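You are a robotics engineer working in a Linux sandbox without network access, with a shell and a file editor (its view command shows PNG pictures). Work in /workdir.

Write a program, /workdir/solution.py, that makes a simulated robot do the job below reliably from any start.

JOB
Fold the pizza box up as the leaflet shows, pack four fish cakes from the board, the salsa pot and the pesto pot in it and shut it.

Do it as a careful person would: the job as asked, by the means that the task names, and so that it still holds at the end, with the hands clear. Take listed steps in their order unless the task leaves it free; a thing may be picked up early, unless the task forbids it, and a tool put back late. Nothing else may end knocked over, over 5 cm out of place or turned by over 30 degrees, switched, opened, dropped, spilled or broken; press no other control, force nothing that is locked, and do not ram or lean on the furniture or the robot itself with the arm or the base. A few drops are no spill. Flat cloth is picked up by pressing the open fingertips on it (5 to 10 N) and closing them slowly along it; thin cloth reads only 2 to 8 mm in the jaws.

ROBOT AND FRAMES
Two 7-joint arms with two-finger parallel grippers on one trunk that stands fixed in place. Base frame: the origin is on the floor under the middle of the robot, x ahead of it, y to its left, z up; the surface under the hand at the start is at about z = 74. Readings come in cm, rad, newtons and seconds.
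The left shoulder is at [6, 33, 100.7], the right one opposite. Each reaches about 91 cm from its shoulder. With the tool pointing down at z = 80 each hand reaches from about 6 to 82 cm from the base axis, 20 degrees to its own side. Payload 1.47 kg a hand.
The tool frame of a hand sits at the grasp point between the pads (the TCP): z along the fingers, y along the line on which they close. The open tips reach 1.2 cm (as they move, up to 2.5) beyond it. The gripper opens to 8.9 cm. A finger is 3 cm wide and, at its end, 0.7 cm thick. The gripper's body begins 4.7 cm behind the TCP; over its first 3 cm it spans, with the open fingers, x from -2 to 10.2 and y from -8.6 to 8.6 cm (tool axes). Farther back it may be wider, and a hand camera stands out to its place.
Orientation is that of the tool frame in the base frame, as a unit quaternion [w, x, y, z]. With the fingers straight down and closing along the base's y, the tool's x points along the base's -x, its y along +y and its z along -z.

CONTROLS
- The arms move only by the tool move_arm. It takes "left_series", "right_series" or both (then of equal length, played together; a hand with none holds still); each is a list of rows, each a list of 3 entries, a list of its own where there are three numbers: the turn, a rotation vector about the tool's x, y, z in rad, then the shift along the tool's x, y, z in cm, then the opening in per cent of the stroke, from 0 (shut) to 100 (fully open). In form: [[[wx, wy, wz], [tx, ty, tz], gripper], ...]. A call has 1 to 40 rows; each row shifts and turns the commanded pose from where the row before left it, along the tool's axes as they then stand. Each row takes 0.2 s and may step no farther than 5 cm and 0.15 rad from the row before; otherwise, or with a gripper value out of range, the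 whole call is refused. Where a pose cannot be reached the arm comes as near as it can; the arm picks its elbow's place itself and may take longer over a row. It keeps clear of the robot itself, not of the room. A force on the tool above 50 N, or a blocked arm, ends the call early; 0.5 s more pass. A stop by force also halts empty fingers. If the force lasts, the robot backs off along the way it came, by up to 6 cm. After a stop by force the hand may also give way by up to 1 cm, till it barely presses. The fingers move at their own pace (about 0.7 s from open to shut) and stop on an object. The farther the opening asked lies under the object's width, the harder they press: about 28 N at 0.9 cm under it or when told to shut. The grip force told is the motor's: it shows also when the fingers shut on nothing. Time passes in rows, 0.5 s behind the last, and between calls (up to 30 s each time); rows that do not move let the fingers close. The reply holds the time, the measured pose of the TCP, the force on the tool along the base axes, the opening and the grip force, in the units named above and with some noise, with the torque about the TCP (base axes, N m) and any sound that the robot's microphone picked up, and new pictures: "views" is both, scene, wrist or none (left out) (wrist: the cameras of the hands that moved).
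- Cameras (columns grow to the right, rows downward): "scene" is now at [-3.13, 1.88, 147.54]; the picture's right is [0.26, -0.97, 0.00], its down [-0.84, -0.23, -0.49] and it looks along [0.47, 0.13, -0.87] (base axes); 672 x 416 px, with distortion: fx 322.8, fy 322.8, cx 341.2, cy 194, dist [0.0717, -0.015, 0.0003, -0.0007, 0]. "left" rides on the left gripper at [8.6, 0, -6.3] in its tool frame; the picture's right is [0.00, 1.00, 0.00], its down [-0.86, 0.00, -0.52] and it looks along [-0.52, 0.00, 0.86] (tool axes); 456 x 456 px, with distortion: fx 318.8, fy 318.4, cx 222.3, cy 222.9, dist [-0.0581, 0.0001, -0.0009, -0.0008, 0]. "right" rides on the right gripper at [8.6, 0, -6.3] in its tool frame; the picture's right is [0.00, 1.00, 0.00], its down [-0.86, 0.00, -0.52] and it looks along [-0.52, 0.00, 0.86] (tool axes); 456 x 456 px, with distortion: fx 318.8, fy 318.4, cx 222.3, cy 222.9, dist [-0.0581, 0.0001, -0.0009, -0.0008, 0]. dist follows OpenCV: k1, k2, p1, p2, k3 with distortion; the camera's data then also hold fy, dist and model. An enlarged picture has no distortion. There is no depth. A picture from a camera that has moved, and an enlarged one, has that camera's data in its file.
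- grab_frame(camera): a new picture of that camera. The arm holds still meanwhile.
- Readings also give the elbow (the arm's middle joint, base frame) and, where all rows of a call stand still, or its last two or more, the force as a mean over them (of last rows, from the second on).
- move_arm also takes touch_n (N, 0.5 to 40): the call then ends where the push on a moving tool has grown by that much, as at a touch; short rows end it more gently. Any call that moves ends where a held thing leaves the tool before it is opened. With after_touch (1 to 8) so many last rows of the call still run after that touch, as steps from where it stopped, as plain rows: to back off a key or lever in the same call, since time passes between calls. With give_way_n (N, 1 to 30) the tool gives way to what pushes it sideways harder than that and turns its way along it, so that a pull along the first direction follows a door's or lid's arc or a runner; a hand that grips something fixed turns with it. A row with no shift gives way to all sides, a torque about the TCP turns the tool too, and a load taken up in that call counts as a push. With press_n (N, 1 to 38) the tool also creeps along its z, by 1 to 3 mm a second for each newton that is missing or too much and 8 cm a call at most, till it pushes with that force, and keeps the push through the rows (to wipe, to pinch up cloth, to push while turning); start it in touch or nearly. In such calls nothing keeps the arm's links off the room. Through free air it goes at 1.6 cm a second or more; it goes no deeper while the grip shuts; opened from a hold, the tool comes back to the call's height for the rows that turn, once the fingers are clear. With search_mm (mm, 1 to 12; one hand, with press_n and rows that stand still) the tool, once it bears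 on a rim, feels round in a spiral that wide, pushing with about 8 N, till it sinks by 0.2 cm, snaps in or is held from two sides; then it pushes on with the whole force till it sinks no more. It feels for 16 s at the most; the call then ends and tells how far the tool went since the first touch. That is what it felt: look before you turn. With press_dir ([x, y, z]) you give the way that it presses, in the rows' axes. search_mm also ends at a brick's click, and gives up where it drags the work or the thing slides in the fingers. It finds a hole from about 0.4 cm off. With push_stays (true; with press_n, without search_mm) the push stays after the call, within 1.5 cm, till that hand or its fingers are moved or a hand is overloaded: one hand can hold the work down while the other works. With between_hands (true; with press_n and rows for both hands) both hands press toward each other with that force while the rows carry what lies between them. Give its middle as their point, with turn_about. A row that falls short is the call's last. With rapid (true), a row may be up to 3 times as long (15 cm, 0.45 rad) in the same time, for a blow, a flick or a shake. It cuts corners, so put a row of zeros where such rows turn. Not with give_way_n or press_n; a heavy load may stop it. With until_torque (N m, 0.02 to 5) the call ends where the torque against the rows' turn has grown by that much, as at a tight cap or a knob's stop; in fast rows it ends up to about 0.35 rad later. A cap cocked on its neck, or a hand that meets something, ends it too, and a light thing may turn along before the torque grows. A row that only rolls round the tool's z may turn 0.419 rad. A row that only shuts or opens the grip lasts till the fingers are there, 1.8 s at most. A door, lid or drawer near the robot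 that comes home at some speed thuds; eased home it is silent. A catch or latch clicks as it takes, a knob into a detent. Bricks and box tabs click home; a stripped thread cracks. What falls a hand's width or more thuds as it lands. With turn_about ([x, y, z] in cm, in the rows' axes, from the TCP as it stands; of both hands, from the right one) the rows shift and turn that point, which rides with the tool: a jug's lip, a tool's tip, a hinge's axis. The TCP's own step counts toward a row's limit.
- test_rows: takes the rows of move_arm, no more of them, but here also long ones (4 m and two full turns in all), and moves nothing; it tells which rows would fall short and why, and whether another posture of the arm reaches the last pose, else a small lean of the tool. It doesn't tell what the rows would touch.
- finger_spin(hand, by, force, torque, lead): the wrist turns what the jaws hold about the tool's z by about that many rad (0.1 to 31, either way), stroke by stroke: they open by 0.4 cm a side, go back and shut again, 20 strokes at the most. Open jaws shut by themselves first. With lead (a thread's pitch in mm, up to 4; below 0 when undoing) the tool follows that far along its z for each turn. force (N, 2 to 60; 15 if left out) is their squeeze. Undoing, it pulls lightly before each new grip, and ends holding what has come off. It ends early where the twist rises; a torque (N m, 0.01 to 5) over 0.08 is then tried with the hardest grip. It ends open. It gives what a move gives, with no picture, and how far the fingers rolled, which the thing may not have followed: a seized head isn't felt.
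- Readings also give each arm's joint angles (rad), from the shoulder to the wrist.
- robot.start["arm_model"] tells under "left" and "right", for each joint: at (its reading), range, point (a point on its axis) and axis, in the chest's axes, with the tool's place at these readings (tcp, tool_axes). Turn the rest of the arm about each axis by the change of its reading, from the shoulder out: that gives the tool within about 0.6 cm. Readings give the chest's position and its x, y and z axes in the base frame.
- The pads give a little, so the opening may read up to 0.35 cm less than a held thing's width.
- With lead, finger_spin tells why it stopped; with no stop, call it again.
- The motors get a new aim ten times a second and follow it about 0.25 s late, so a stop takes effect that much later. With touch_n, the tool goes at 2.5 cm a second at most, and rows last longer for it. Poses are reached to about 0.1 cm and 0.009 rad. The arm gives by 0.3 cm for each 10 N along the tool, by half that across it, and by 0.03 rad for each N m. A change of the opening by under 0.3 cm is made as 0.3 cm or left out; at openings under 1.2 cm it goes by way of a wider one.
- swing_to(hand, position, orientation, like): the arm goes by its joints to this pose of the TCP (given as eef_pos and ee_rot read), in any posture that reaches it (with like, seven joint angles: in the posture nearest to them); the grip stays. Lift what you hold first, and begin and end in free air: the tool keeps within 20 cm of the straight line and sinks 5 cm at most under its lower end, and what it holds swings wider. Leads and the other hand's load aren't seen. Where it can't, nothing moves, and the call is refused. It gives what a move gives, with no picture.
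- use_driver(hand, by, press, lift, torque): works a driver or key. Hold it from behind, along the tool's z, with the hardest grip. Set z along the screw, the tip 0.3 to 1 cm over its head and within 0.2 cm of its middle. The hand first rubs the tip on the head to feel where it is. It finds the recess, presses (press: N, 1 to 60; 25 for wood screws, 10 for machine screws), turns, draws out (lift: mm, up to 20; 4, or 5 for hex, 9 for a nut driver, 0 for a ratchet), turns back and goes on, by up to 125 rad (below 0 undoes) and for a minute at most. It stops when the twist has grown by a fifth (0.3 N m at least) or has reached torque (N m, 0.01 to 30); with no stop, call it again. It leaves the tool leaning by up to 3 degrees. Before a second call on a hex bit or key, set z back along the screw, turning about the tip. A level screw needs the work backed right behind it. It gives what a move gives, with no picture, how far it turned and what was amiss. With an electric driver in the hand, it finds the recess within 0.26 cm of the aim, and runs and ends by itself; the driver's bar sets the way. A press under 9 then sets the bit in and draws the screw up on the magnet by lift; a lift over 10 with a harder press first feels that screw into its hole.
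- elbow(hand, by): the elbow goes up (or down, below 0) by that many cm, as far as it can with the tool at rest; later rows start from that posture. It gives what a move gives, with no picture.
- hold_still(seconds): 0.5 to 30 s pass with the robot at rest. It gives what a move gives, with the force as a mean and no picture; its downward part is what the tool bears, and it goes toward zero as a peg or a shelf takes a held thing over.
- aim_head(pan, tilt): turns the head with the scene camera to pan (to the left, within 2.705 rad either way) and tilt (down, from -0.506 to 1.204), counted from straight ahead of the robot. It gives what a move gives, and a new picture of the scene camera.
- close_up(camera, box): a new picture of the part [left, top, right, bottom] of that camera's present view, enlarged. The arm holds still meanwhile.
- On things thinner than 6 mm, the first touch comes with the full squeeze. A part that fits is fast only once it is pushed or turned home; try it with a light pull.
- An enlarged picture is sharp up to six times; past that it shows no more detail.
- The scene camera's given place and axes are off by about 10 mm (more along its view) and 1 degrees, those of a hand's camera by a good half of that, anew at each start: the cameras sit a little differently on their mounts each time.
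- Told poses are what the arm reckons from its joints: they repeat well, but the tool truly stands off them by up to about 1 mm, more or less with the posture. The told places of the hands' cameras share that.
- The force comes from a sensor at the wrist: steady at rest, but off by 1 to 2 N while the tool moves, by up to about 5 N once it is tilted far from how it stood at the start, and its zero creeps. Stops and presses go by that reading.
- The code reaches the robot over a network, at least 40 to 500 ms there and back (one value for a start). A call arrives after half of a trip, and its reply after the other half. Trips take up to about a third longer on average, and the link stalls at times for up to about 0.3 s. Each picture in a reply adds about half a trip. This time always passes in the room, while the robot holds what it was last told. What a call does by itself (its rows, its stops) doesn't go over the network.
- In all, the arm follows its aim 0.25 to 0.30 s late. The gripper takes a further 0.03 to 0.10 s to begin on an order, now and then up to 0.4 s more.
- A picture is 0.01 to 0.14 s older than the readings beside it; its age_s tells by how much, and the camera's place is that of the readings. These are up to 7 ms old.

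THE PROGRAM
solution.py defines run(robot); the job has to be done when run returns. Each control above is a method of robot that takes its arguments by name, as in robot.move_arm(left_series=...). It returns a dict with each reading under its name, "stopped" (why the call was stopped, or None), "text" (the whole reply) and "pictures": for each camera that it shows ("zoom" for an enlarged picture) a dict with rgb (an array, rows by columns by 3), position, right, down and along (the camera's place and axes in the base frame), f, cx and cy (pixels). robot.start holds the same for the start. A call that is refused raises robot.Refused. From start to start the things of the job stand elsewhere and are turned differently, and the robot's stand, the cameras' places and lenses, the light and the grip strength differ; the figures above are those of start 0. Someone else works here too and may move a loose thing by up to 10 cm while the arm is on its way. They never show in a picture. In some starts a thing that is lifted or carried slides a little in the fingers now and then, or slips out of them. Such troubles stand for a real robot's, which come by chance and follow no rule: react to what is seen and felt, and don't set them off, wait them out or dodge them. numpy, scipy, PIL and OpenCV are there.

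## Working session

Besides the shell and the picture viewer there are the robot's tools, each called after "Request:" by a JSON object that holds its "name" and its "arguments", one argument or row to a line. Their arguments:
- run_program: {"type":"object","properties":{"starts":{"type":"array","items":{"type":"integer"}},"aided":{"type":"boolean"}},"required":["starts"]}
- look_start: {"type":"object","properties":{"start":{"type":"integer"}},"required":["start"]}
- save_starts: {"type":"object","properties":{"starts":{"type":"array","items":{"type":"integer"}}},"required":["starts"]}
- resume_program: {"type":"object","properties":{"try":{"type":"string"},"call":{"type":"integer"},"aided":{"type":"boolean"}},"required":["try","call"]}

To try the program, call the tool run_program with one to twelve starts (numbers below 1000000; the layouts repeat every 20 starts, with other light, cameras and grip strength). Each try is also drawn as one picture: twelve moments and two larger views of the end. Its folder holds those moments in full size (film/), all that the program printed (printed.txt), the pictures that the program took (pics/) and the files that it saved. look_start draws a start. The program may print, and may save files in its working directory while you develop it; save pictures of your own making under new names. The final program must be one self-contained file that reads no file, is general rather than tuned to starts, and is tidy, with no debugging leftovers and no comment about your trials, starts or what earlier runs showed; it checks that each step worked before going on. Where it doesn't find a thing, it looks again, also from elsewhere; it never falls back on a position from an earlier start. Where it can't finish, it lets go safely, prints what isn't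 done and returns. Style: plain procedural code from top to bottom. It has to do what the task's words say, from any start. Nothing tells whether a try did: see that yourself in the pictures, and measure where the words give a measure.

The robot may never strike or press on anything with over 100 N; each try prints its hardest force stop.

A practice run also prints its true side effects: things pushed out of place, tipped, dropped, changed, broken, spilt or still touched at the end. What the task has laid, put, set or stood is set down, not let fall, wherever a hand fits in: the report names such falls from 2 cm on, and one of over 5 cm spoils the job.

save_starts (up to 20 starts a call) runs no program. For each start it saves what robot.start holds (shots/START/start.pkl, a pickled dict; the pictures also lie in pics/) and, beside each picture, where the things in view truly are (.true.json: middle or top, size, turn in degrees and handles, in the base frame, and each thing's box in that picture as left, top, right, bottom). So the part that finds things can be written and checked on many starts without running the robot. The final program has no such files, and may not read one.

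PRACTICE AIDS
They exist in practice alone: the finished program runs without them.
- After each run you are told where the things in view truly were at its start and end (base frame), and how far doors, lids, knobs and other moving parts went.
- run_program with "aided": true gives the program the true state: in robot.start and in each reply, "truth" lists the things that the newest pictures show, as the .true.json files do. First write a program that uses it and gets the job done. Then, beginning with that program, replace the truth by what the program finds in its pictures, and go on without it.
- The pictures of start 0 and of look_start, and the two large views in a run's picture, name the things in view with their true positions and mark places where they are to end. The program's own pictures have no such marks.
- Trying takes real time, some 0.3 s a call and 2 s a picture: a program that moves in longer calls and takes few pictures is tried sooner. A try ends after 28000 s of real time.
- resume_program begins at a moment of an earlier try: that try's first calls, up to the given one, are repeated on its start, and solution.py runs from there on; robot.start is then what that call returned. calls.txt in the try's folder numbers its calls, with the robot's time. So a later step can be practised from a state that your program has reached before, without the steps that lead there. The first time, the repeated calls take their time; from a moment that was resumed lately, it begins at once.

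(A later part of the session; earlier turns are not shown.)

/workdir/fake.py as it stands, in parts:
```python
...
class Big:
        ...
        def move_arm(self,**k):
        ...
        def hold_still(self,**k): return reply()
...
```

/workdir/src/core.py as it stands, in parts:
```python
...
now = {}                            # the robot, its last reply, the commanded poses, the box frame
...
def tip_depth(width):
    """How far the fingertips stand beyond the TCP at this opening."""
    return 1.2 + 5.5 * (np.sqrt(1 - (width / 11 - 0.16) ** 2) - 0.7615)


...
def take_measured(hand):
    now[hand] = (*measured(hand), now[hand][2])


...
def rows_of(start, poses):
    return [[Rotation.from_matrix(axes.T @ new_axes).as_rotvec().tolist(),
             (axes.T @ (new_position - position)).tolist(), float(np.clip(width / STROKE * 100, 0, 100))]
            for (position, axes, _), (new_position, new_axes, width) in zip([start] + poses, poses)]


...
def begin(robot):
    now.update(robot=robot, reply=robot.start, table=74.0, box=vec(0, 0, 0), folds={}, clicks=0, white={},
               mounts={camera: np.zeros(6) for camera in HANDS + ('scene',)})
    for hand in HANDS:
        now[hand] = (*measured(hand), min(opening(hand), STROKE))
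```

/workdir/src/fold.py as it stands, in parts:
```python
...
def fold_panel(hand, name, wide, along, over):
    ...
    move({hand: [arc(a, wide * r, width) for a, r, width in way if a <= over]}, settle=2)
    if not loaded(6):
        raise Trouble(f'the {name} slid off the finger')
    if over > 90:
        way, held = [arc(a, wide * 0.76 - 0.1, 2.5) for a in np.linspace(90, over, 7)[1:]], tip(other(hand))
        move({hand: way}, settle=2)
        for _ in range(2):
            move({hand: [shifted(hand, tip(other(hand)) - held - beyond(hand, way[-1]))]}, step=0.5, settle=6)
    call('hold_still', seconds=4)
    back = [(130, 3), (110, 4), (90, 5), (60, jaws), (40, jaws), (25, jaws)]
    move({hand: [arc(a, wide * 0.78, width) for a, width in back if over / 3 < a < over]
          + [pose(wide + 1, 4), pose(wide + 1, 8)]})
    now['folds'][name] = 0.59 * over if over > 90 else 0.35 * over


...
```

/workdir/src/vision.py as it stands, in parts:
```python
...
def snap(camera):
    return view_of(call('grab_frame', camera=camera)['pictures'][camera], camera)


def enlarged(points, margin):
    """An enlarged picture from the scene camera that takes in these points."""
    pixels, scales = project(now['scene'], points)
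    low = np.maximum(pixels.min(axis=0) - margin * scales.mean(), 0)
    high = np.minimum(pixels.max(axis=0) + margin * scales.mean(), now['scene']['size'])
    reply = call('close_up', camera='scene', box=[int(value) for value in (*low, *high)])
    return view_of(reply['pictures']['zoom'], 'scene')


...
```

Request:
{"name": "run_program", "arguments": {
  "starts": [44,45],
  "aided": true
}}

```text
start 44: the program ran to its end; ended at 402 s after 210 calls; force stops 0; side effects: none; picture: runs/103_start44/film.png
truly, at the start (base frame, cm): pizza box middle [50.4, -31.0, 74.1], turned -177.0 degrees; fish cake middle [55.0, 1.9, 76.2], turned -167.0 degrees; pizza box inside top [50.4, -31.2, 74.3], turned -177.0 degrees; fish cake middle [61.7, -3.2, 76.2], turned 143.0 degrees; fish cake middle [60.2, 8.7, 76.2], turned -67.0 degrees; fish cake middle [66.9, 3.6, 76.2], turned -117.0 degrees; salsa pot middle [72.4, 10.8, 76.5], turned -37.0 degrees; pesto pot middle [65.7, 15.8, 76.5], turned -17.0 degrees; pizza box right side middle [38.3, -31.7, 74.1], turned to 0.0 degrees (shut 90.0, open 0.0); pizza box right front ear middle [37.7, -19.4, 74.1], turned to -0.0 degrees (shut 90.0, open 0.0); pizza box front wall middle [49.7, -18.9, 74.1], turned to -0.0 degrees (shut 90.0, open 0.0); pizza box wall top middle [49.6, -16.2, 74.1], turned to -0.0 degrees (shut 90.0, open 0.0); pizza box right back ear middle [39.0, -43.7, 74.1], turned to 0.0 degrees (shut 90.0, open 0.0); pizza box inner wall middle [49.4, -13.5, 74.1], turned to 0.0 degrees (shut 90.0, open 0.0); pizza box back wall middle [51.0, -43.1, 74.1], turned to -0.0 degrees (shut 90.0, open 0.0); pizza box left side middle [62.4, -30.3, 74.1], turned to 0.0 degrees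 (shut 90.0, open 0.0)
truly, at the end (base frame, cm): pizza box middle [50.6, -21.1, 74.1], turned -180.0 degrees; fish cake middle [55.0, 1.9, 76.2], turned -167.0 degrees; pizza box inside top [50.6, -21.3, 74.3], turned -180.0 degrees; fish cake middle [61.7, -3.2, 76.2], turned 143.0 degrees; fish cake middle [60.2, 8.7, 76.2], turned -67.0 degrees; fish cake middle [66.9, 3.6, 76.2], turned -117.0 degrees; salsa pot middle [72.4, 10.8, 76.5], turned -37.0 degrees; pesto pot middle [65.7, 15.8, 76.5], turned -17.0 degrees; pizza box lid flap middle [50.7, -53.3, 85.2], turned to 0.1 degrees (shut 90.0, open 0.0); pizza box right back ear middle [43.8, -30.4, 76.5], turned to 90.5 degrees (shut 90.0, open 0.0); pizza box right lid wing middle [41.7, -42.8, 82.2], turned to 95.3 degrees (shut 90.0, open 0.0); pizza box lid middle [50.7, -43.3, 80.4], turned to -2.4 degrees (shut 90.0, open 0.0); pizza box back wall middle [50.7, -32.9, 75.3], turned to 28.0 degrees (shut 90.0, open 0.0); pizza box left lid wing middle [61.8, -43.5, 80.5], turned to 0.1 degrees (shut 90.0, open 0.0); pizza box left back ear middle [57.6, -30.5, 76.6], turned to 87.4 degrees (shut 90.0, open 0.0); pizza box right side middle [41.0, -21.1, 76.6], turned to 91.6 degrees (shut 90.0, open 0.0)
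truly, parts that move: pizza box right side turns from 90 (shut) to 0 (open) degrees: 0 at the start, 0 to 142.9 on the way, 91.6 at the end; pizza box right front ear turns from 90 (shut) to 0 (open) degrees: -0 at the start, -18.9 to 157.2 on the way, 89.6 at the end; pizza box front wall turns from 90 (shut) to 0 (open) degrees: -0 at the start, -0 to 90.8 on the way, 89.5 at the end; pizza box wall top turns from 90 (shut) to 0 (open) degrees: -0 at the start, -0 to 98.5 on the way, 81.4 at the end; pizza box right back ear turns from 90 (shut) to 0 (open) degrees: 0 at the start, -18.9 to 157.8 on the way, 90.5 at the end; pizza box inner wall turns from 90 (shut) to 0 (open) degrees: 0 at the start, -1.5 to 108.9 on the way, 97.6 at the end; pizza box back wall turns from 90 (shut) to 0 (open) degrees: -0 at the start, -0 to 36.1 on the way, 28 at the end; pizza box left side turns from 90 (shut) to 0 (open) degrees: 0 at the start, 0 to 149.5 on the way, 89.3 at the end
  ! 206 bear:246<press_down:705 stopped in row 4 (left hand): the arm was blocked (hand on something outside); the commanded pose is now the measured one
  ! 207 bear:248<press_down:705 stopped in row 9 (left hand): the arm was blocked (hand on something outside); the commanded pose is now the measured one
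FAILED at 207 fold_wings_and_flap box[-0.18 -1.32 -0.33] tilt31 bw=31 fw=90 iw=98 lbe=87 lfe=90 ls=89 rbe=90 rfe=90 rlw=95 rs=92 wt=81
Stopped: stopped in row 9 (left hand): the arm was blocked (hand on something outside); the commanded pose is now the measured one. Not done: fold the wings and the flap in; pack the box; shut the box
t402 210 bw=28 fw=90 iw=98 l=-2 lbe=87 lfe=90 ls=89 rbe=90 rfe=90 rlw=95 rs=92 wt=81

start 45: the program ran to its end; ended at 778 s after 397 calls; force stops 0; side effects: none; picture: runs/103_start45/film.png
truly, at the start (base frame, cm): pizza box middle [42.5, -14.2, 74.1], turned 156.0 degrees; fish cake middle [48.5, 26.5, 76.2], turned -11.0 degrees; pizza box inside top [42.4, -14.3, 74.3], turned 156.0 degrees; fish cake middle [51.4, 18.4, 76.2], turned -111.0 degrees; fish cake middle [59.3, 21.2, 76.2], turned -161.0 degrees; fish cake middle [56.4, 29.3, 76.2], turned -61.0 degrees; salsa pot middle [53.4, 37.8, 76.5], turned 19.0 degrees; pesto pot middle [45.5, 35.0, 76.5], turned 39.0 degrees; board middle [52.4, 28.1, 74.6], turned 19.0 degrees; pizza box right front ear middle [36.4, 1.9, 74.1], turned to -0.0 degrees (shut 90.0, open 0.0); pizza box front wall middle [47.4, -3.1, 74.1], turned to -0.0 degrees (shut 90.0, open 0.0); pizza box wall top middle [48.5, -0.6, 74.1], turned to -0.0 degrees (shut 90.0, open 0.0); pizza box right side middle [31.5, -9.3, 74.1], turned to 0.0 degrees (shut 90.0, open 0.0); pizza box inner wall middle [49.6, 1.8, 74.1], turned to 0.0 degrees (shut 90.0, open 0.0); pizza box left front ear middle [58.5, -7.9, 74.1], turned to -0.0 degrees (shut 90.0, open 0.0); pizza box right back ear middle [26.6, -20.3, 74.1], turned to 0.0 degrees (shut 90.0, open 0.0)
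truly, at the end (base frame, cm): pizza box middle [43.0, -3.7, 74.1], turned 180.0 degrees; salsa pot middle [39.1, 1.4, 75.6], turned 20.0 degrees; pizza box wall top middle [43.1, 5.7, 79.0], turned to 81.5 degrees (shut 90.0, open 0.0); pizza box front wall middle [43.1, 6.0, 76.6], turned to 89.5 degrees (shut 90.0, open 0.0); pizza box inner wall middle [43.1, 5.3, 76.7], turned to 97.5 degrees (shut 90.0, open 0.0); pizza box lid flap middle [43.1, 4.9, 76.8], turned to 86.6 degrees (shut 90.0, open 0.0); pizza box back wall middle [43.0, -13.4, 76.6], turned to 87.4 degrees (shut 90.0, open 0.0); pizza box left back ear middle [50.0, -13.0, 76.6], turned to 89.4 degrees (shut 90.0, open 0.0); board middle [52.4, 28.1, 74.6], turned 19.0 degrees; pizza box lid middle [43.0, -4.4, 78.9], turned to 93.1 degrees (shut 90.0, open 0.0); pizza box right lid wing middle [34.0, -4.0, 77.0], turned to 95.0 degrees (shut 90.0, open 0.0); pizza box left lid wing middle [52.2, -4.1, 77.0], turned to 90.0 degrees (shut 90.0, open 0.0); pizza box right side middle [33.4, -3.6, 76.6], turned to 89.8 degrees (shut 90.0, open 0.0); pizza box left side middle [52.7, -3.7, 76.6], turned to 89.3 degrees (shut 90.0, open 0.0); box leaflet middle [78.0, -32.6, 87.3], turned -109.0 degrees
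truly, parts that move: pizza box right front ear turns from 90 (shut) to 0 (open) degrees: -0 at the start, -25.7 to 153 on the way, 89.6 at the end; pizza box front wall turns from 90 (shut) to 0 (open) degrees: -0 at the start, -0 to 90.5 on the way, 89.5 at the end; pizza box wall top turns from 90 (shut) to 0 (open) degrees: -0 at the start, -0 to 97.9 on the way, 81.5 at the end; pizza box right side turns from 90 (shut) to 0 (open) degrees: 0 at the start, 0 to 145.4 on the way, 89.8 at the end; pizza box inner wall turns from 90 (shut) to 0 (open) degrees: 0 at the start, -2.7 to 109.1 on the way, 97.5 at the end; pizza box left front ear turns from 90 (shut) to 0 (open) degrees: -0 at the start, -26.3 to 155.4 on the way, 89.6 at the end; pizza box right back ear turns from 90 (shut) to 0 (open) degrees: 0 at the start, -25.6 to 159.1 on the way, 89.4 at the end; pizza box lid flap turns from 90 (shut) to 0 (open) degrees: 0 at the start, 0 to 106.8 on the way, 86.6 at the end
The box is folded, packed and shut.
t778 397 bw=87 fw=90 iw=98 l=93 lbe=89 lf=87 lfe=90 llw=90 ls=89 rbe=89 rfe=90 rlw=96 rs=90 wt=82
```

```bash
cd /workdir && grep -E '^(19[5-9]|20[0-9]) |fit (19|20)' runs/103_start44/brief.txt | cut -c1-200; awk '/^# 20[4-7] /{p=1} /^# 208 /{p=0} p' runs/103_start44/log.txt | grep -E '^#|left_(joint|elbow|eef|contact|ft_t|ee_rot)|stopped|short' | cut -c1-200; echo; grep -n -B6 -A8 'blocked' runs/100_start24/brief.txt | cut -c1-170
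```

```text
195 t372 fold_panel:817<fold_wings_and_flap:1243 L[-5.5 -24.3 2.8] F[-4.9 -0.7 3.2] w2.5 g2.4 bw=32 rlw=155
196 t374 fold_panel:819<fold_wings_and_flap:1243 L[-5.3 -24.0 2.6] F[-3.1 -0.9 3.8] w2.5 g1.1 rlw=160
197 t376 fold_panel:819<fold_wings_and_flap:1243 L[-5.3 -24.0 2.6] F[-2.1 -1.2 3.6] w2.5 g0.4 
198 t381 fold_panel:820<fold_wings_and_flap:1243 L[-5.3 -24.0 2.6] F[-2.1 -1.2 3.6] w2.5 g0.2 R[2.5 -24.1 0.7] F[2.3 -0.8 27.3] w0.0 g22.5 
199 t383 fold_panel:822<fold_wings_and_flap:1243 L[-11.0 -24.0 8.9] F[-1.0 0.4 -0.7] w6.3 g0.1 rlw=95
200 t384 press_down:700<hold:764 L[-3.3 -20.0 9.1] F[-0.1 0.7 -0.2] w0.0 g21.9 
   fit 201 fit_box:1411<look:581 [50.8 -21.2 0.3] share 1.00/80 box[-0.18 -1.32 -0.33] tilt31 fbe=83(0/0) nbe=83(0/0) f=17(0/0) nw=91(22/22)
202 t387 press_down:704<hold:764 L[-3.2 -20.2 1.1] F[-2.1 4.2 6.5] w0.0 g21.9 
203 t388 bear:246<press_down:705 L[-3.2 -20.2 1.1] F[-2.6 5.0 13.5] w0.0 g21.7 
204 t390 bear:246<press_down:705 L[-3.2 -20.2 1.1] F[0.6 1.3 20.6] w0.0 g22.5 
205 t391 bear:246<press_down:705 L[-3.2 -20.2 1.1] F[-2.6 4.9 26.7] w0.0 g21.8 
206 t393 bear:246<press_down:705 L[-3.3 -20.2 1.2] F[4.1 -8.0 25.0] w0.0 g22.8 
207 t396 bear:248<press_down:705 L[-3.1 -20.3 1.2] F[1.9 -1.1 24.4] w0.0 g22.3 R[2.5 -24.1 0.8] F[1.2 -0.6 29.1] w0.0 g22.5 
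209 t398 let_go:1336 L[-3.0 -20.3 1.2] F[-0.1 1.5 2.9] w1.2 g0.0 R[2.4 -24.1 0.9] F[-0.1 -0.0 2.0] w1.2 g0.0 
# 204 move_arm {} {'left_series': 5}
left_eef_pos: [46.87, -40.04, 76.96]
left_ee_rot: [-0.073, -0.632, 0.697, -0.329]
left_contact_force: [0.7, 1.2, 20.6]
left_ft_torque: [-0.19, -0.25, -0.04]
left_joint angles: [1.23, 1.316, -0.326, 0.857, 0.588, 0.337, -0.904]
left_elbow: [17.38, 5.6, 103.29]
# 205 move_arm {} {'left_series': 4}
left_eef_pos: [46.87, -40.03, 76.95]
left_ee_rot: [-0.074, -0.632, 0.697, -0.331]
left_contact_force: [-2.6, 4.9, 26.7]
left_ft_torque: [-0.11, -0.22, -0.02]
left_joint angles: [1.23, 1.314, -0.323, 0.86, 0.588, 0.332, -0.908]
left_elbow: [17.51, 5.6, 103.29]
# 206 move_arm {} {'left_series': 4}
left_eef_pos: [46.84, -39.97, 77.05]
left_ee_rot: [-0.076, -0.627, 0.695, -0.343]
left_contact_force: [-1.4, 2.4, 2.9]
left_ft_torque: [-0.08, -0.03, -0.02]
left_joint angles: [1.229, 1.292, -0.291, 0.909, 0.59, 0.272, -0.937]
left_elbow: [17.29, 5.7, 103.91]
stopped in row 4 (left hand): the arm was blocked (hand on something outside); the commanded pose is now the measured one
# 207 move_arm {} {'left_series': 9, 'right_series': 9}
left_eef_pos: [46.97, -40.11, 77.11]
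left_ee_rot: [-0.074, -0.631, 0.697, -0.332]
left_contact_force: [-2.0, 1.6, 1.6]
left_ft_torque: [-0.15, -0.09, 0.01]
left_joint angles: [1.222, 1.307, -0.304, 0.866, 0.559, 0.325, -0.895]
left_elbow: [17.6, 5.69, 103.5]
stopped in row 9 (left hand): the arm was blocked (hand on something outside); the commanded pose is now the measured one

227-   fit 218 fit_box:1365<look:572 [50.6 -20.9 -0.0] share 0.97/78 box[-0.14 -1.67 0.04] tilt32 fbe=83(0/0) nbe=83(0/0) f=34(0/2) nw=93(16/16)
228-219 t450 press_down:694<hold:752 L[-3.6 -20.2 1.1] F[-1.6 3.5 6.8] w0.0 g17.5 
229-220 t452 bear:242<press_down:695 L[-3.6 -20.2 1.1] F[-3.3 6.6 14.4] w0.0 g17.5 
230-221 t454 bear:242<press_down:695 L[-3.6 -20.2 1.1] F[2.8 -3.3 19.3] w0.0 g17.5 
231-222 t455 bear:242<press_down:695 L[-3.6 -20.2 1.1] F[-7.9 13.2 30.8] w0.0 g17.6 
232-223 t458 bear:242<press_down:695 L[-3.6 -20.1 1.3] F[6.3 -10.5 23.4] w0.0 g17.9 
233:  ! 223 bear:242<press_down:695 stopped in row 4 (left hand): the arm was blocked (hand on something outside); the commanded pose is now the measured one
234-224 t460 bear:245<press_down:695 L[-3.6 -20.2 1.1] F[-8.4 12.4 31.8] w0.0 g17.7 R[2.6 -24.0 0.7] F[-1.1 -0.1 35.9] w0.0 g16.5 
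235-   fit 225 fit_box:1365<look:572 [50.5 -20.9 0.1] share 0.98/109 box[-0.05 -1.65 -0.13] tilt32 fbe=83(0/0) nbe=83(0/0) f=33(10/10) nw=94(13/13)
236-226 t462 rise:297<fold_wings_and_flap:1208 R[1.8 -23.9 7.0] F[0.4 0.3 0.6] w0.0 g16.9 
237-227 t464 fold_panel:771<fold_wings_and_flap:1209 R[11.0 -21.7 8.2] F[0.8 0.1 1.0] w6.3 g0.0 
238-228 t466 fold_panel:775<fold_wings_and_flap:1209 R[11.1 -21.6 0.2] F[0.6 1.6 4.1] w6.4 g1.4 
239-229 t468 fold_panel:777<fold_wings_and_flap:1209 R[9.7 -21.6 0.3] F[10.2 0.0 0.0] w6.5 g5.5 
240-230 t469 bear:242<fold_panel:782 L[-3.5 -20.2 1.1] F[-7.3 10.2 32.0] w0.0 g18.1 R[9.7 -21.6 0.3] F[13.0 -0.2 0.5] w6.6 g6.8 
241-231 t472 fold_panel:785<fold_wings_and_flap:1209 R[8.2 -21.6 2.5] F[1.4 0.0 0.9] w6.3 g0.1 llw=12
```

```bash
cd /workdir && cat grip.py; python3 grip.py 103 | cut -c1-400; awk '{print $1,$2,$4}' runs/102_start45/calls.txt | sed -n 255,385p | tr '\n' ';' | sed 's/move_arm/m/g;s/hold_still/H/g;s/grab_frame/G/g;s/close_up/Z/g'
```

```text
import sys,glob,re
for d in sum([sorted(glob.glob('runs/%s*'%a)) for a in sys.argv[1:]],[]):
    out=[]; cur=None
    for l in open(d+'/brief.txt'):
        m=re.match(r'\d+ t\d+ (pack_item|tighten|carry|take|grip_force)\S* L\[(\S+) (\S+) (\S+)\] F\[\S+ \S+ (\S+)\] w(\S+) g(\S+)',l)
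        if re.match(r'\d+ t\d+ look_down',l):
            if cur: out.append(cur)
            cur=''
        if m and float(m.group(6))<5.3: cur+=' %s%s/%s'%('c' if m.group(1)=='carry' else '',m.group(6),m.group(7))
        if l.startswith('  !') and 'left the tool' in l and cur: cur+='!'
    if cur: out.append(cur)
    print(d[5:],' |'.join(out))
103_start44 
255 490.0 m;256 492.7 m;257 493.8 m;258 495.9 m;259 497.3 m;260 499.2 m;261 500.5 m;262 503.2 m;263 504.4 m;264 507.5 m;265 509.4 m;266 511.7 m;267 513.9 m;268 516.0 m;269 520.7 H;270 523.4 m;271 524.7 m;272 527.9 m;273 530.1 m;274 532.0 m;275 534.7 m;276 535.8 m;277 539.0 m;278 540.9 m;279 543.2 m;280 545.3 m;281 547.4 m;282 552.1 H;283 553.9 m;284 554.1 Z;285 557.6 m;286 559.5 m;287 561.0 m;288 564.5 m;289 566.4 m;290 569.7 m;291 571.4 m;292 572.9 m;293 575.4 m;294 577.3 m;295 577.5 Z;296 578.0 Z;297 580.4 m;298 580.6 G;299 582.0 m;300 582.9 m;301 585.0 m;302 586.4 m;303 588.0 m;304 589.2 H;305 590.4 H;306 590.6 Z;307 597.6 m;308 599.1 m;309 600.4 m;310 603.3 m;311 603.5 G;312 605.6 m;313 606.6 m;314 608.7 m;315 610.1 m;316 612.1 m;317 613.5 m;318 614.7 m;319 615.6 m;320 616.9 H;321 618.1 H;322 618.3 Z;323 627.2 m;324 628.8 m;325 630.6 m;326 633.8 m;327 634.0 G;328 635.3 m;329 636.2 m;330 638.3 m;331 639.8 m;332 641.3 m;333 642.5 H;334 643.7 H;335 643.9 Z;336 651.5 m;337 653.0 m;338 654.1 m;339 657.1 m;340 657.3 G;341 659.3 m;342 660.3 m;343 662.5 m;344 664.0 m;345 666.0 m;346 667.7 m;347 668.9 H;348 670.1 H;349 670.3 Z;350 679.3 m;351 680.8 m;352 681.9 m;353 685.0 m;354 685.3 G;355 686.8 m;356 687.0 G;357 688.2 m;358 689.2 m;359 691.3 m;360 692.7 m;361 694.8 m;362 696.0 H;363 697.2 H;364 697.4 Z;365 705.6 m;366 707.1 m;367 708.2 m;368 711.3 m;369 711.5 G;370 713.0 m;371 713.2 G;372 714.5 m;373 715.5 m;374 717.6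 m;375 719.0 m;376 720.5 m;377 721.7 H;378 723.0 H;379 723.2 Z;380 732.1 m;381 733.2 m;382 734.8 m;383 735.9 m;384 738.5 m;385 740.0 swing_to;Traceback (most recent call last):
  File "/workdir/grip.py", line 9, in <module>
    if m and float(m.group(6))<5.3: cur+=' %s%s/%s'%('c' if m.group(1)=='carry' else '',m.group(6),m.group(7))
                                    ^^^^^^^^^^^^^^^^^^^^^^^^^^^^^^^^^^^^^^^^^^^^^^^^^^^^^^^^^^^^^^^^^^^^^^^^^^
TypeError: unsupported operand type(s) for +=: 'NoneType' and 'str'
```

```bash
cd /workdir && sed -i 's/t\\d+ look_down/t\\d+ (look_down|items_below)/' grip.py && python3 grip.py 103 | cut -c1-500; cat > solution.py <<'E'
def run(robot):
    s = robot.start
    print(s['time'], s['left_grip_width'], s['left_finger_force'], s['left_eef_pos'], s['left_contact_force'], s.get('stopped'))
    for _ in range(2):
        s = robot.hold_still(seconds=0.5)
        print(s['left_grip_width'], s['left_finger_force'])
E
```

```text
103_start44 
103_start45  4.2/4.7 4.2/4.8 4.2/4.8 c4.2/4.2 | 4.2/3.8 4.2/3.9 4.2/3.6 c4.2/3.9 | 4.4/1.0! 4.4/0.9! 4.1/3.5 4.1/3.5 4.1/3.7 c4.1/3.5 | 4.2/5.0 4.2/4.7 4.2/4.3 c4.2/4.6 | 5.0/16.4 5.0/16.9 5.0/16.9 c5.0/15.8 | 5.0/16.4 5.0/16.8 5.0/16.8 c5.0/16.6 c5.0/16.5!
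```

Request:
{"name": "resume_program", "arguments": {
  "try": "102_start45",
  "call": 320
}}

```text
start 45: the program ran to its end; ended at 619 s after 2 calls; force stops 1, the hardest at 50 N; side effects: fish cake is still touched; picture: runs/104_start45/film.png
truly, at the start (base frame, cm): pizza box middle [42.5, -14.2, 74.1], turned 156.0 degrees; fish cake middle [48.5, 26.5, 76.2], turned -11.0 degrees; pizza box inside top [42.4, -14.3, 74.3], turned 156.0 degrees; fish cake middle [51.4, 18.4, 76.2], turned -111.0 degrees; fish cake middle [59.3, 21.2, 76.2], turned -161.0 degrees; fish cake middle [56.4, 29.3, 76.2], turned -61.0 degrees; salsa pot middle [53.4, 37.8, 76.5], turned 19.0 degrees; pesto pot middle [45.5, 35.0, 76.5], turned 39.0 degrees; board middle [52.4, 28.1, 74.6], turned 19.0 degrees; pizza box right front ear middle [36.4, 1.9, 74.1], turned to -0.0 degrees (shut 90.0, open 0.0); pizza box front wall middle [47.4, -3.1, 74.1], turned to -0.0 degrees (shut 90.0, open 0.0); pizza box wall top middle [48.5, -0.6, 74.1], turned to -0.0 degrees (shut 90.0, open 0.0); pizza box right side middle [31.5, -9.3, 74.1], turned to 0.0 degrees (shut 90.0, open 0.0); pizza box inner wall middle [49.6, 1.8, 74.1], turned to 0.0 degrees (shut 90.0, open 0.0); pizza box left front ear middle [58.5, -7.9, 74.1], turned to -0.0 degrees (shut 90.0, open 0.0); pizza box right back ear middle [26.6, -20.3, 74.1], turned to 0.0 degrees (shut 90.0, open 0.0)
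truly, at the end (base frame, cm): pizza box middle [42.9, -4.0, 74.1], turned 180.0 degrees; fish cake middle [46.6, -9.7, 75.3], turned -111.0 degrees; pizza box inside top [42.9, -4.2, 74.3], turned 180.0 degrees; fish cake middle [59.2, 21.2, 76.3], turned -160.0 degrees; fish cake middle [56.4, 29.3, 76.2], turned -61.0 degrees; salsa pot middle [53.4, 37.8, 76.5], turned 19.0 degrees; pesto pot middle [45.5, 35.0, 76.5], turned 39.0 degrees; fish cake middle [48.5, 26.5, 76.2], turned -11.0 degrees; board middle [52.4, 28.1, 74.6], turned 19.0 degrees; pizza box lid flap middle [42.7, -32.1, 89.9], turned to 56.4 degrees (shut 90.0, open 0.0); pizza box left lid wing middle [51.9, -24.1, 84.2], turned to 90.1 degrees (shut 90.0, open 0.0); pizza box lid middle [42.7, -24.9, 82.5], turned to -0.5 degrees (shut 90.0, open 0.0); pizza box front wall middle [42.9, 5.7, 76.6], turned to 89.5 degrees (shut 90.0, open 0.0); pizza box wall top middle [42.9, 5.3, 79.0], turned to 81.1 degrees (shut 90.0, open 0.0); pizza box inner wall middle [42.9, 4.9, 76.7], turned to 97.9 degrees (shut 90.0, open 0.0); pizza box right lid wing middle [33.8, -24.0, 84.2], turned to 96.3 degrees (shut 90.0, open 0.0)
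truly, parts that move: pizza box right front ear turns from 90 (shut) to 0 (open) degrees: -0 at the start, -27.9 to 155.5 on the way, 89.6 at the end; pizza box front wall turns from 90 (shut) to 0 (open) degrees: -0 at the start, -0 to 90.6 on the way, 89.5 at the end; pizza box wall top turns from 90 (shut) to 0 (open) degrees: -0 at the start, -0.4 to 97.8 on the way, 81.1 at the end; pizza box right side turns from 90 (shut) to 0 (open) degrees: 0 at the start, 0 to 146.4 on the way, 90.8 at the end; pizza box inner wall turns from 90 (shut) to 0 (open) degrees: 0 at the start, -2.2 to 109 on the way, 97.9 at the end; pizza box left front ear turns from 90 (shut) to 0 (open) degrees: -0 at the start, -26.6 to 152.5 on the way, 89.6 at the end; pizza box right back ear turns from 90 (shut) to 0 (open) degrees: 0 at the start, -27.9 to 160.8 on the way, 92.4 at the end; pizza box lid flap turns from 90 (shut) to 0 (open) degrees: 0 at the start, 0 to 98.2 on the way, 56.4 at the end
616.9 4.12 2.8 [59.2, 21.84, 78.31] [0.1, 0.3, 0.6] None
4.12 2.8
4.12 3.4
```

Request:
{"name": "resume_program", "arguments": {
  "try": "102_start45",
  "call": 346
}}

```text
start 45: the program ran to its end; ended at 670 s after 2 calls; force stops 0; side effects: fish cake broken; fish cake is still touched; picture: runs/105_start45/film.png
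truly, at the start (base frame, cm): pizza box middle [42.5, -14.2, 74.1], turned 156.0 degrees; fish cake middle [48.5, 26.5, 76.2], turned -11.0 degrees; pizza box inside top [42.4, -14.3, 74.3], turned 156.0 degrees; fish cake middle [51.4, 18.4, 76.2], turned -111.0 degrees; fish cake middle [59.3, 21.2, 76.2], turned -161.0 degrees; fish cake middle [56.4, 29.3, 76.2], turned -61.0 degrees; salsa pot middle [53.4, 37.8, 76.5], turned 19.0 degrees; pesto pot middle [45.5, 35.0, 76.5], turned 39.0 degrees; board middle [52.4, 28.1, 74.6], turned 19.0 degrees; pizza box right front ear middle [36.4, 1.9, 74.1], turned to -0.0 degrees (shut 90.0, open 0.0); pizza box front wall middle [47.4, -3.1, 74.1], turned to -0.0 degrees (shut 90.0, open 0.0); pizza box wall top middle [48.5, -0.6, 74.1], turned to -0.0 degrees (shut 90.0, open 0.0); pizza box right side middle [31.5, -9.3, 74.1], turned to 0.0 degrees (shut 90.0, open 0.0); pizza box inner wall middle [49.6, 1.8, 74.1], turned to 0.0 degrees (shut 90.0, open 0.0); pizza box left front ear middle [58.5, -7.9, 74.1], turned to -0.0 degrees (shut 90.0, open 0.0); pizza box right back ear middle [26.6, -20.3, 74.1], turned to 0.0 degrees (shut 90.0, open 0.0)
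truly, at the end (base frame, cm): pizza box middle [42.9, -4.0, 74.1], turned 180.0 degrees; fish cake middle [46.6, -9.7, 75.3], turned -111.0 degrees; pizza box inside top [42.9, -4.2, 74.3], turned 180.0 degrees; fish cake middle [39.1, -9.8, 75.3], turned -160.0 degrees; fish cake middle [46.5, -4.5, 75.3], turned -10.0 degrees; fish cake middle [56.3, 29.4, 76.2], turned -61.0 degrees; salsa pot middle [53.4, 37.8, 76.5], turned 19.0 degrees; pesto pot middle [45.5, 35.0, 76.5], turned 39.0 degrees; board middle [52.4, 28.1, 74.6], turned 19.0 degrees; pizza box lid flap middle [42.7, -32.1, 89.9], turned to 56.4 degrees (shut 90.0, open 0.0); pizza box left lid wing middle [51.9, -24.1, 84.2], turned to 90.1 degrees (shut 90.0, open 0.0); pizza box lid middle [42.7, -24.9, 82.5], turned to -0.5 degrees (shut 90.0, open 0.0); pizza box right lid wing middle [33.8, -24.0, 84.2], turned to 96.3 degrees (shut 90.0, open 0.0); pizza box front wall middle [42.9, 5.7, 76.6], turned to 89.5 degrees (shut 90.0, open 0.0); pizza box wall top middle [42.9, 5.3, 79.0], turned to 81.1 degrees (shut 90.0, open 0.0); pizza box inner wall middle [42.9, 4.9, 76.7], turned to 97.9 degrees (shut 90.0, open 0.0)
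truly, parts that move: pizza box right front ear turns from 90 (shut) to 0 (open) degrees: -0 at the start, -0 to -0 on the way, -0 at the end; pizza box front wall turns from 90 (shut) to 0 (open) degrees: -0 at the start, -0 to 89.5 on the way, 89.5 at the end; pizza box wall top turns from 90 (shut) to 0 (open) degrees: -0 at the start, -0 to 81.1 on the way, 81.1 at the end; pizza box right side turns from 90 (shut) to 0 (open) degrees: 0 at the start, 0 to 90.8 on the way, 90.8 at the end; pizza box inner wall turns from 90 (shut) to 0 (open) degrees: 0 at the start, 0 to 97.9 on the way, 97.9 at the end; pizza box left front ear turns from 90 (shut) to 0 (open) degrees: -0 at the start, -0 to -0 on the way, -0 at the end; pizza box right back ear turns from 90 (shut) to 0 (open) degrees: 0 at the start, 0 to 92.4 on the way, 92.4 at the end; pizza box lid flap turns from 90 (shut) to 0 (open) degrees: 56.4 at the start, 56.4 to 56.4 on the way, 56.4 at the end
667.7 4.08 3.2 [56.32, 29.87, 78.24] [0.3, 0.2, 0.0] None
4.08 2.6
4.08 2.7
```

Request:
{"name": "resume_program", "arguments": {
  "try": "102_start45",
  "call": 332
}}

```text
start 45: the program ran to its end; ended at 644 s after 2 calls; force stops 0; side effects: fish cake is still touched; picture: runs/106_start45/film.png
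truly, at the start (base frame, cm): pizza box middle [42.5, -14.2, 74.1], turned 156.0 degrees; fish cake middle [48.5, 26.5, 76.2], turned -11.0 degrees; pizza box inside top [42.4, -14.3, 74.3], turned 156.0 degrees; fish cake middle [51.4, 18.4, 76.2], turned -111.0 degrees; fish cake middle [59.3, 21.2, 76.2], turned -161.0 degrees; fish cake middle [56.4, 29.3, 76.2], turned -61.0 degrees; salsa pot middle [53.4, 37.8, 76.5], turned 19.0 degrees; pesto pot middle [45.5, 35.0, 76.5], turned 39.0 degrees; board middle [52.4, 28.1, 74.6], turned 19.0 degrees; pizza box right front ear middle [36.4, 1.9, 74.1], turned to -0.0 degrees (shut 90.0, open 0.0); pizza box front wall middle [47.4, -3.1, 74.1], turned to -0.0 degrees (shut 90.0, open 0.0); pizza box wall top middle [48.5, -0.6, 74.1], turned to -0.0 degrees (shut 90.0, open 0.0); pizza box right side middle [31.5, -9.3, 74.1], turned to 0.0 degrees (shut 90.0, open 0.0); pizza box inner wall middle [49.6, 1.8, 74.1], turned to 0.0 degrees (shut 90.0, open 0.0); pizza box left front ear middle [58.5, -7.9, 74.1], turned to -0.0 degrees (shut 90.0, open 0.0); pizza box right back ear middle [26.6, -20.3, 74.1], turned to 0.0 degrees (shut 90.0, open 0.0)
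truly, at the end (base frame, cm): pizza box middle [42.9, -4.0, 74.1], turned 180.0 degrees; fish cake middle [46.6, -9.7, 75.3], turned -111.0 degrees; pizza box inside top [42.9, -4.2, 74.3], turned 180.0 degrees; fish cake middle [39.1, -9.8, 75.3], turned -160.0 degrees; fish cake middle [56.4, 29.3, 76.2], turned -61.0 degrees; salsa pot middle [53.4, 37.8, 76.5], turned 19.0 degrees; pesto pot middle [45.5, 35.0, 76.5], turned 39.0 degrees; fish cake middle [48.5, 26.6, 76.3], turned -11.0 degrees; board middle [52.4, 28.1, 74.6], turned 19.0 degrees; pizza box lid flap middle [42.7, -32.1, 89.9], turned to 56.4 degrees (shut 90.0, open 0.0); pizza box left lid wing middle [51.9, -24.1, 84.2], turned to 90.1 degrees (shut 90.0, open 0.0); pizza box lid middle [42.7, -24.9, 82.5], turned to -0.5 degrees (shut 90.0, open 0.0); pizza box front wall middle [42.9, 5.7, 76.6], turned to 89.5 degrees (shut 90.0, open 0.0); pizza box wall top middle [42.9, 5.3, 79.0], turned to 81.1 degrees (shut 90.0, open 0.0); pizza box inner wall middle [42.9, 4.9, 76.7], turned to 97.9 degrees (shut 90.0, open 0.0); pizza box right lid wing middle [33.8, -24.0, 84.2], turned to 96.3 degrees (shut 90.0, open 0.0)
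truly, parts that move: pizza box right front ear turns from 90 (shut) to 0 (open) degrees: -0 at the start, -0 to -0 on the way, -0 at the end; pizza box front wall turns from 90 (shut) to 0 (open) degrees: -0 at the start, -0 to 89.5 on the way, 89.5 at the end; pizza box wall top turns from 90 (shut) to 0 (open) degrees: -0 at the start, -0 to 81.1 on the way, 81.1 at the end; pizza box right side turns from 90 (shut) to 0 (open) degrees: 0 at the start, 0 to 90.8 on the way, 90.8 at the end; pizza box inner wall turns from 90 (shut) to 0 (open) degrees: 0 at the start, 0 to 97.9 on the way, 97.9 at the end; pizza box left front ear turns from 90 (shut) to 0 (open) degrees: -0 at the start, -0 to -0 on the way, -0 at the end; pizza box right back ear turns from 90 (shut) to 0 (open) degrees: 0 at the start, 0 to 92.4 on the way, 92.4 at the end; pizza box lid flap turns from 90 (shut) to 0 (open) degrees: 56.4 at the start, 56.4 to 56.4 on the way, 56.4 at the end
641.3 4.24 3.4 [48.45, 27.05, 78.19] [0.3, 0.1, -0.1] None
4.24 3.5
4.24 4.1
```

Request:
{"name": "resume_program", "arguments": {
  "try": "102_start45",
  "call": 344
}}

```text
start 45: the program ran to its end; ended at 666 s after 2 calls; force stops 0; side effects: none; picture: runs/107_start45/film.png
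truly, at the start (base frame, cm): pizza box middle [42.5, -14.2, 74.1], turned 156.0 degrees; fish cake middle [48.5, 26.5, 76.2], turned -11.0 degrees; pizza box inside top [42.4, -14.3, 74.3], turned 156.0 degrees; fish cake middle [51.4, 18.4, 76.2], turned -111.0 degrees; fish cake middle [59.3, 21.2, 76.2], turned -161.0 degrees; fish cake middle [56.4, 29.3, 76.2], turned -61.0 degrees; salsa pot middle [53.4, 37.8, 76.5], turned 19.0 degrees; pesto pot middle [45.5, 35.0, 76.5], turned 39.0 degrees; board middle [52.4, 28.1, 74.6], turned 19.0 degrees; pizza box right front ear middle [36.4, 1.9, 74.1], turned to -0.0 degrees (shut 90.0, open 0.0); pizza box front wall middle [47.4, -3.1, 74.1], turned to -0.0 degrees (shut 90.0, open 0.0); pizza box wall top middle [48.5, -0.6, 74.1], turned to -0.0 degrees (shut 90.0, open 0.0); pizza box right side middle [31.5, -9.3, 74.1], turned to 0.0 degrees (shut 90.0, open 0.0); pizza box inner wall middle [49.6, 1.8, 74.1], turned to 0.0 degrees (shut 90.0, open 0.0); pizza box left front ear middle [58.5, -7.9, 74.1], turned to -0.0 degrees (shut 90.0, open 0.0); pizza box right back ear middle [26.6, -20.3, 74.1], turned to 0.0 degrees (shut 90.0, open 0.0)
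truly, at the end (base frame, cm): pizza box middle [42.9, -4.0, 74.1], turned 180.0 degrees; fish cake middle [46.6, -9.7, 75.3], turned -111.0 degrees; pizza box inside top [42.9, -4.2, 74.3], turned 180.0 degrees; fish cake middle [39.1, -9.8, 75.3], turned -160.0 degrees; fish cake middle [46.5, -4.5, 75.3], turned -10.0 degrees; fish cake middle [56.4, 29.3, 76.2], turned -61.0 degrees; salsa pot middle [53.4, 37.8, 76.5], turned 19.0 degrees; pesto pot middle [45.5, 35.0, 76.5], turned 39.0 degrees; board middle [52.4, 28.1, 74.6], turned 19.0 degrees; pizza box lid flap middle [42.7, -32.1, 89.9], turned to 56.4 degrees (shut 90.0, open 0.0); pizza box left lid wing middle [51.9, -24.1, 84.2], turned to 90.1 degrees (shut 90.0, open 0.0); pizza box lid middle [42.7, -24.9, 82.5], turned to -0.5 degrees (shut 90.0, open 0.0); pizza box right lid wing middle [33.8, -24.0, 84.2], turned to 96.3 degrees (shut 90.0, open 0.0); pizza box front wall middle [42.9, 5.7, 76.6], turned to 89.5 degrees (shut 90.0, open 0.0); pizza box wall top middle [42.9, 5.3, 79.0], turned to 81.1 degrees (shut 90.0, open 0.0); pizza box inner wall middle [42.9, 4.9, 76.7], turned to 97.9 degrees (shut 90.0, open 0.0)
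truly, parts that move: pizza box right front ear turns from 90 (shut) to 0 (open) degrees: -0 at the start, -0 to -0 on the way, -0 at the end; pizza box front wall turns from 90 (shut) to 0 (open) degrees: -0 at the start, -0 to 89.5 on the way, 89.5 at the end; pizza box wall top turns from 90 (shut) to 0 (open) degrees: -0 at the start, -0 to 81.1 on the way, 81.1 at the end; pizza box right side turns from 90 (shut) to 0 (open) degrees: 0 at the start, 0 to 90.8 on the way, 90.8 at the end; pizza box inner wall turns from 90 (shut) to 0 (open) degrees: 0 at the start, 0 to 97.9 on the way, 97.9 at the end; pizza box left front ear turns from 90 (shut) to 0 (open) degrees: -0 at the start, -0 to -0 on the way, -0 at the end; pizza box right back ear turns from 90 (shut) to 0 (open) degrees: 0 at the start, 0 to 92.4 on the way, 92.4 at the end; pizza box lid flap turns from 90 (shut) to 0 (open) degrees: 56.4 at the start, 56.4 to 56.4 on the way, 56.4 at the end
664.0 5.4 0.2 [56.41, 29.74, 77.98] [0.4, 0.4, -0.1] None
5.4 0.0
5.4 0.0
```

```bash
cd /workdir && cat > x7.py <<'E'
def run(robot):
    begin(robot)
    now['left'] = (*now['left'][:2], 5.4)
    p0, axes, _ = now['left']
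    def pose(w): return p0 - axes[:, 2] * (tip_depth(w) - tip_depth(5.4)), axes, w
    def raw(ws):
        ps = [pose(w) for w in ws]
        r = robot.move_arm(left_series=rows_of(now['left'], ps)); now['reply'] = r; now['left'] = ps[-1]
        if r['stopped']: take_measured('left')
        return '%.2f/%.1f%s' % (r['left_grip_width'], r['left_finger_force'], '!' + r['stopped'][15:17] if r['stopped'] else '')
    def still():
        r = robot.hold_still(seconds=0.5); return '%.2f/%.1f' % (r['left_grip_width'], r['left_finger_force'])
    for name, calls, n in PROFILES:
        for k in range(n):
            print(name, *[raw(ws) for ws in calls], still(), still())
            raw([5.4] * 3)
PROFILES = [('direct', [[4.1] * 4], 10)]
E
python3 - <<'E'
open('/workdir/solution.py','w').write(open('/workdir/src/core.py').read()+open('/workdir/x7.py').read())
E
```

```text
(no output)
```

Request:
{"name": "resume_program", "arguments": {
  "try": "102_start45",
  "call": 344
}}

```text
start 45: the program ran to its end; ended at 718 s after 40 calls; force stops 0; side effects: fish cake broken; picture: runs/108_start45/film.png
truly, at the start (base frame, cm): pizza box middle [42.5, -14.2, 74.1], turned 156.0 degrees; fish cake middle [48.5, 26.5, 76.2], turned -11.0 degrees; pizza box inside top [42.4, -14.3, 74.3], turned 156.0 degrees; fish cake middle [51.4, 18.4, 76.2], turned -111.0 degrees; fish cake middle [59.3, 21.2, 76.2], turned -161.0 degrees; fish cake middle [56.4, 29.3, 76.2], turned -61.0 degrees; salsa pot middle [53.4, 37.8, 76.5], turned 19.0 degrees; pesto pot middle [45.5, 35.0, 76.5], turned 39.0 degrees; board middle [52.4, 28.1, 74.6], turned 19.0 degrees; pizza box right front ear middle [36.4, 1.9, 74.1], turned to -0.0 degrees (shut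 90.0, open 0.0); pizza box front wall middle [47.4, -3.1, 74.1], turned to -0.0 degrees (shut 90.0, open 0.0); pizza box wall top middle [48.5, -0.6, 74.1], turned to -0.0 degrees (shut 90.0, open 0.0); pizza box right side middle [31.5, -9.3, 74.1], turned to 0.0 degrees (shut 90.0, open 0.0); pizza box inner wall middle [49.6, 1.8, 74.1], turned to 0.0 degrees (shut 90.0, open 0.0); pizza box left front ear middle [58.5, -7.9, 74.1], turned to -0.0 degrees (shut 90.0, open 0.0); pizza box right back ear middle [26.6, -20.3, 74.1], turned to 0.0 degrees (shut 90.0, open 0.0)
truly, at the end (base frame, cm): pizza box middle [42.9, -4.0, 74.1], turned 180.0 degrees; fish cake middle [46.6, -9.7, 75.3], turned -111.0 degrees; pizza box inside top [42.9, -4.2, 74.3], turned 180.0 degrees; fish cake middle [39.1, -9.8, 75.3], turned -160.0 degrees; fish cake middle [46.5, -4.5, 75.3], turned -10.0 degrees; fish cake middle [56.4, 29.5, 76.2], turned -62.0 degrees; salsa pot middle [53.4, 37.8, 76.5], turned 19.0 degrees; pesto pot middle [45.5, 35.0, 76.5], turned 39.0 degrees; board middle [52.4, 28.1, 74.6], turned 19.0 degrees; pizza box lid flap middle [42.7, -32.1, 89.9], turned to 56.4 degrees (shut 90.0, open 0.0); pizza box left lid wing middle [51.9, -24.1, 84.2], turned to 90.1 degrees (shut 90.0, open 0.0); pizza box lid middle [42.7, -24.9, 82.5], turned to -0.5 degrees (shut 90.0, open 0.0); pizza box right lid wing middle [33.8, -24.0, 84.2], turned to 96.3 degrees (shut 90.0, open 0.0); pizza box front wall middle [42.9, 5.7, 76.6], turned to 89.5 degrees (shut 90.0, open 0.0); pizza box wall top middle [42.9, 5.3, 79.0], turned to 81.1 degrees (shut 90.0, open 0.0); pizza box inner wall middle [42.9, 4.9, 76.7], turned to 97.9 degrees (shut 90.0, open 0.0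)
truly, parts that move: pizza box right front ear turns from 90 (shut) to 0 (open) degrees: -0 at the start, -0 to -0 on the way, -0 at the end; pizza box front wall turns from 90 (shut) to 0 (open) degrees: -0 at the start, -0 to 89.5 on the way, 89.5 at the end; pizza box wall top turns from 90 (shut) to 0 (open) degrees: -0 at the start, -0 to 81.1 on the way, 81.1 at the end; pizza box right side turns from 90 (shut) to 0 (open) degrees: 0 at the start, 0 to 0 on the way, 0 at the end; pizza box inner wall turns from 90 (shut) to 0 (open) degrees: 0 at the start, 0 to 97.9 on the way, 97.9 at the end; pizza box left front ear turns from 90 (shut) to 0 (open) degrees: -0 at the start, -0 to -0 on the way, -0 at the end; pizza box right back ear turns from 90 (shut) to 0 (open) degrees: 0 at the start, 0 to 0 on the way, 0 at the end; pizza box lid flap turns from 90 (shut) to 0 (open) degrees: 56.4 at the start, 56.4 to 56.4 on the way, 56.4 at the end
direct 4.32/1.9!4  4.08/3.0 4.08/2.8
direct 4.16/1.8 4.16/2.3 4.16/2.1
direct 4.00/3.8 4.00/3.3 4.00/3.4
direct 4.16/2.0 4.16/2.0 4.16/1.7
direct 4.00/3.5 4.00/4.1 4.00/3.6
direct 4.16/1.8 4.16/1.7 4.16/2.0
direct 4.24/1.6!4  4.67/1.5 4.08/3.0
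direct 4.16/1.8 4.16/1.9 4.16/2.1
direct 4.24/2.0!4  4.24/7.7 4.08/2.8
direct 4.20/2.8!4  4.16/2.0 4.16/1.8
```

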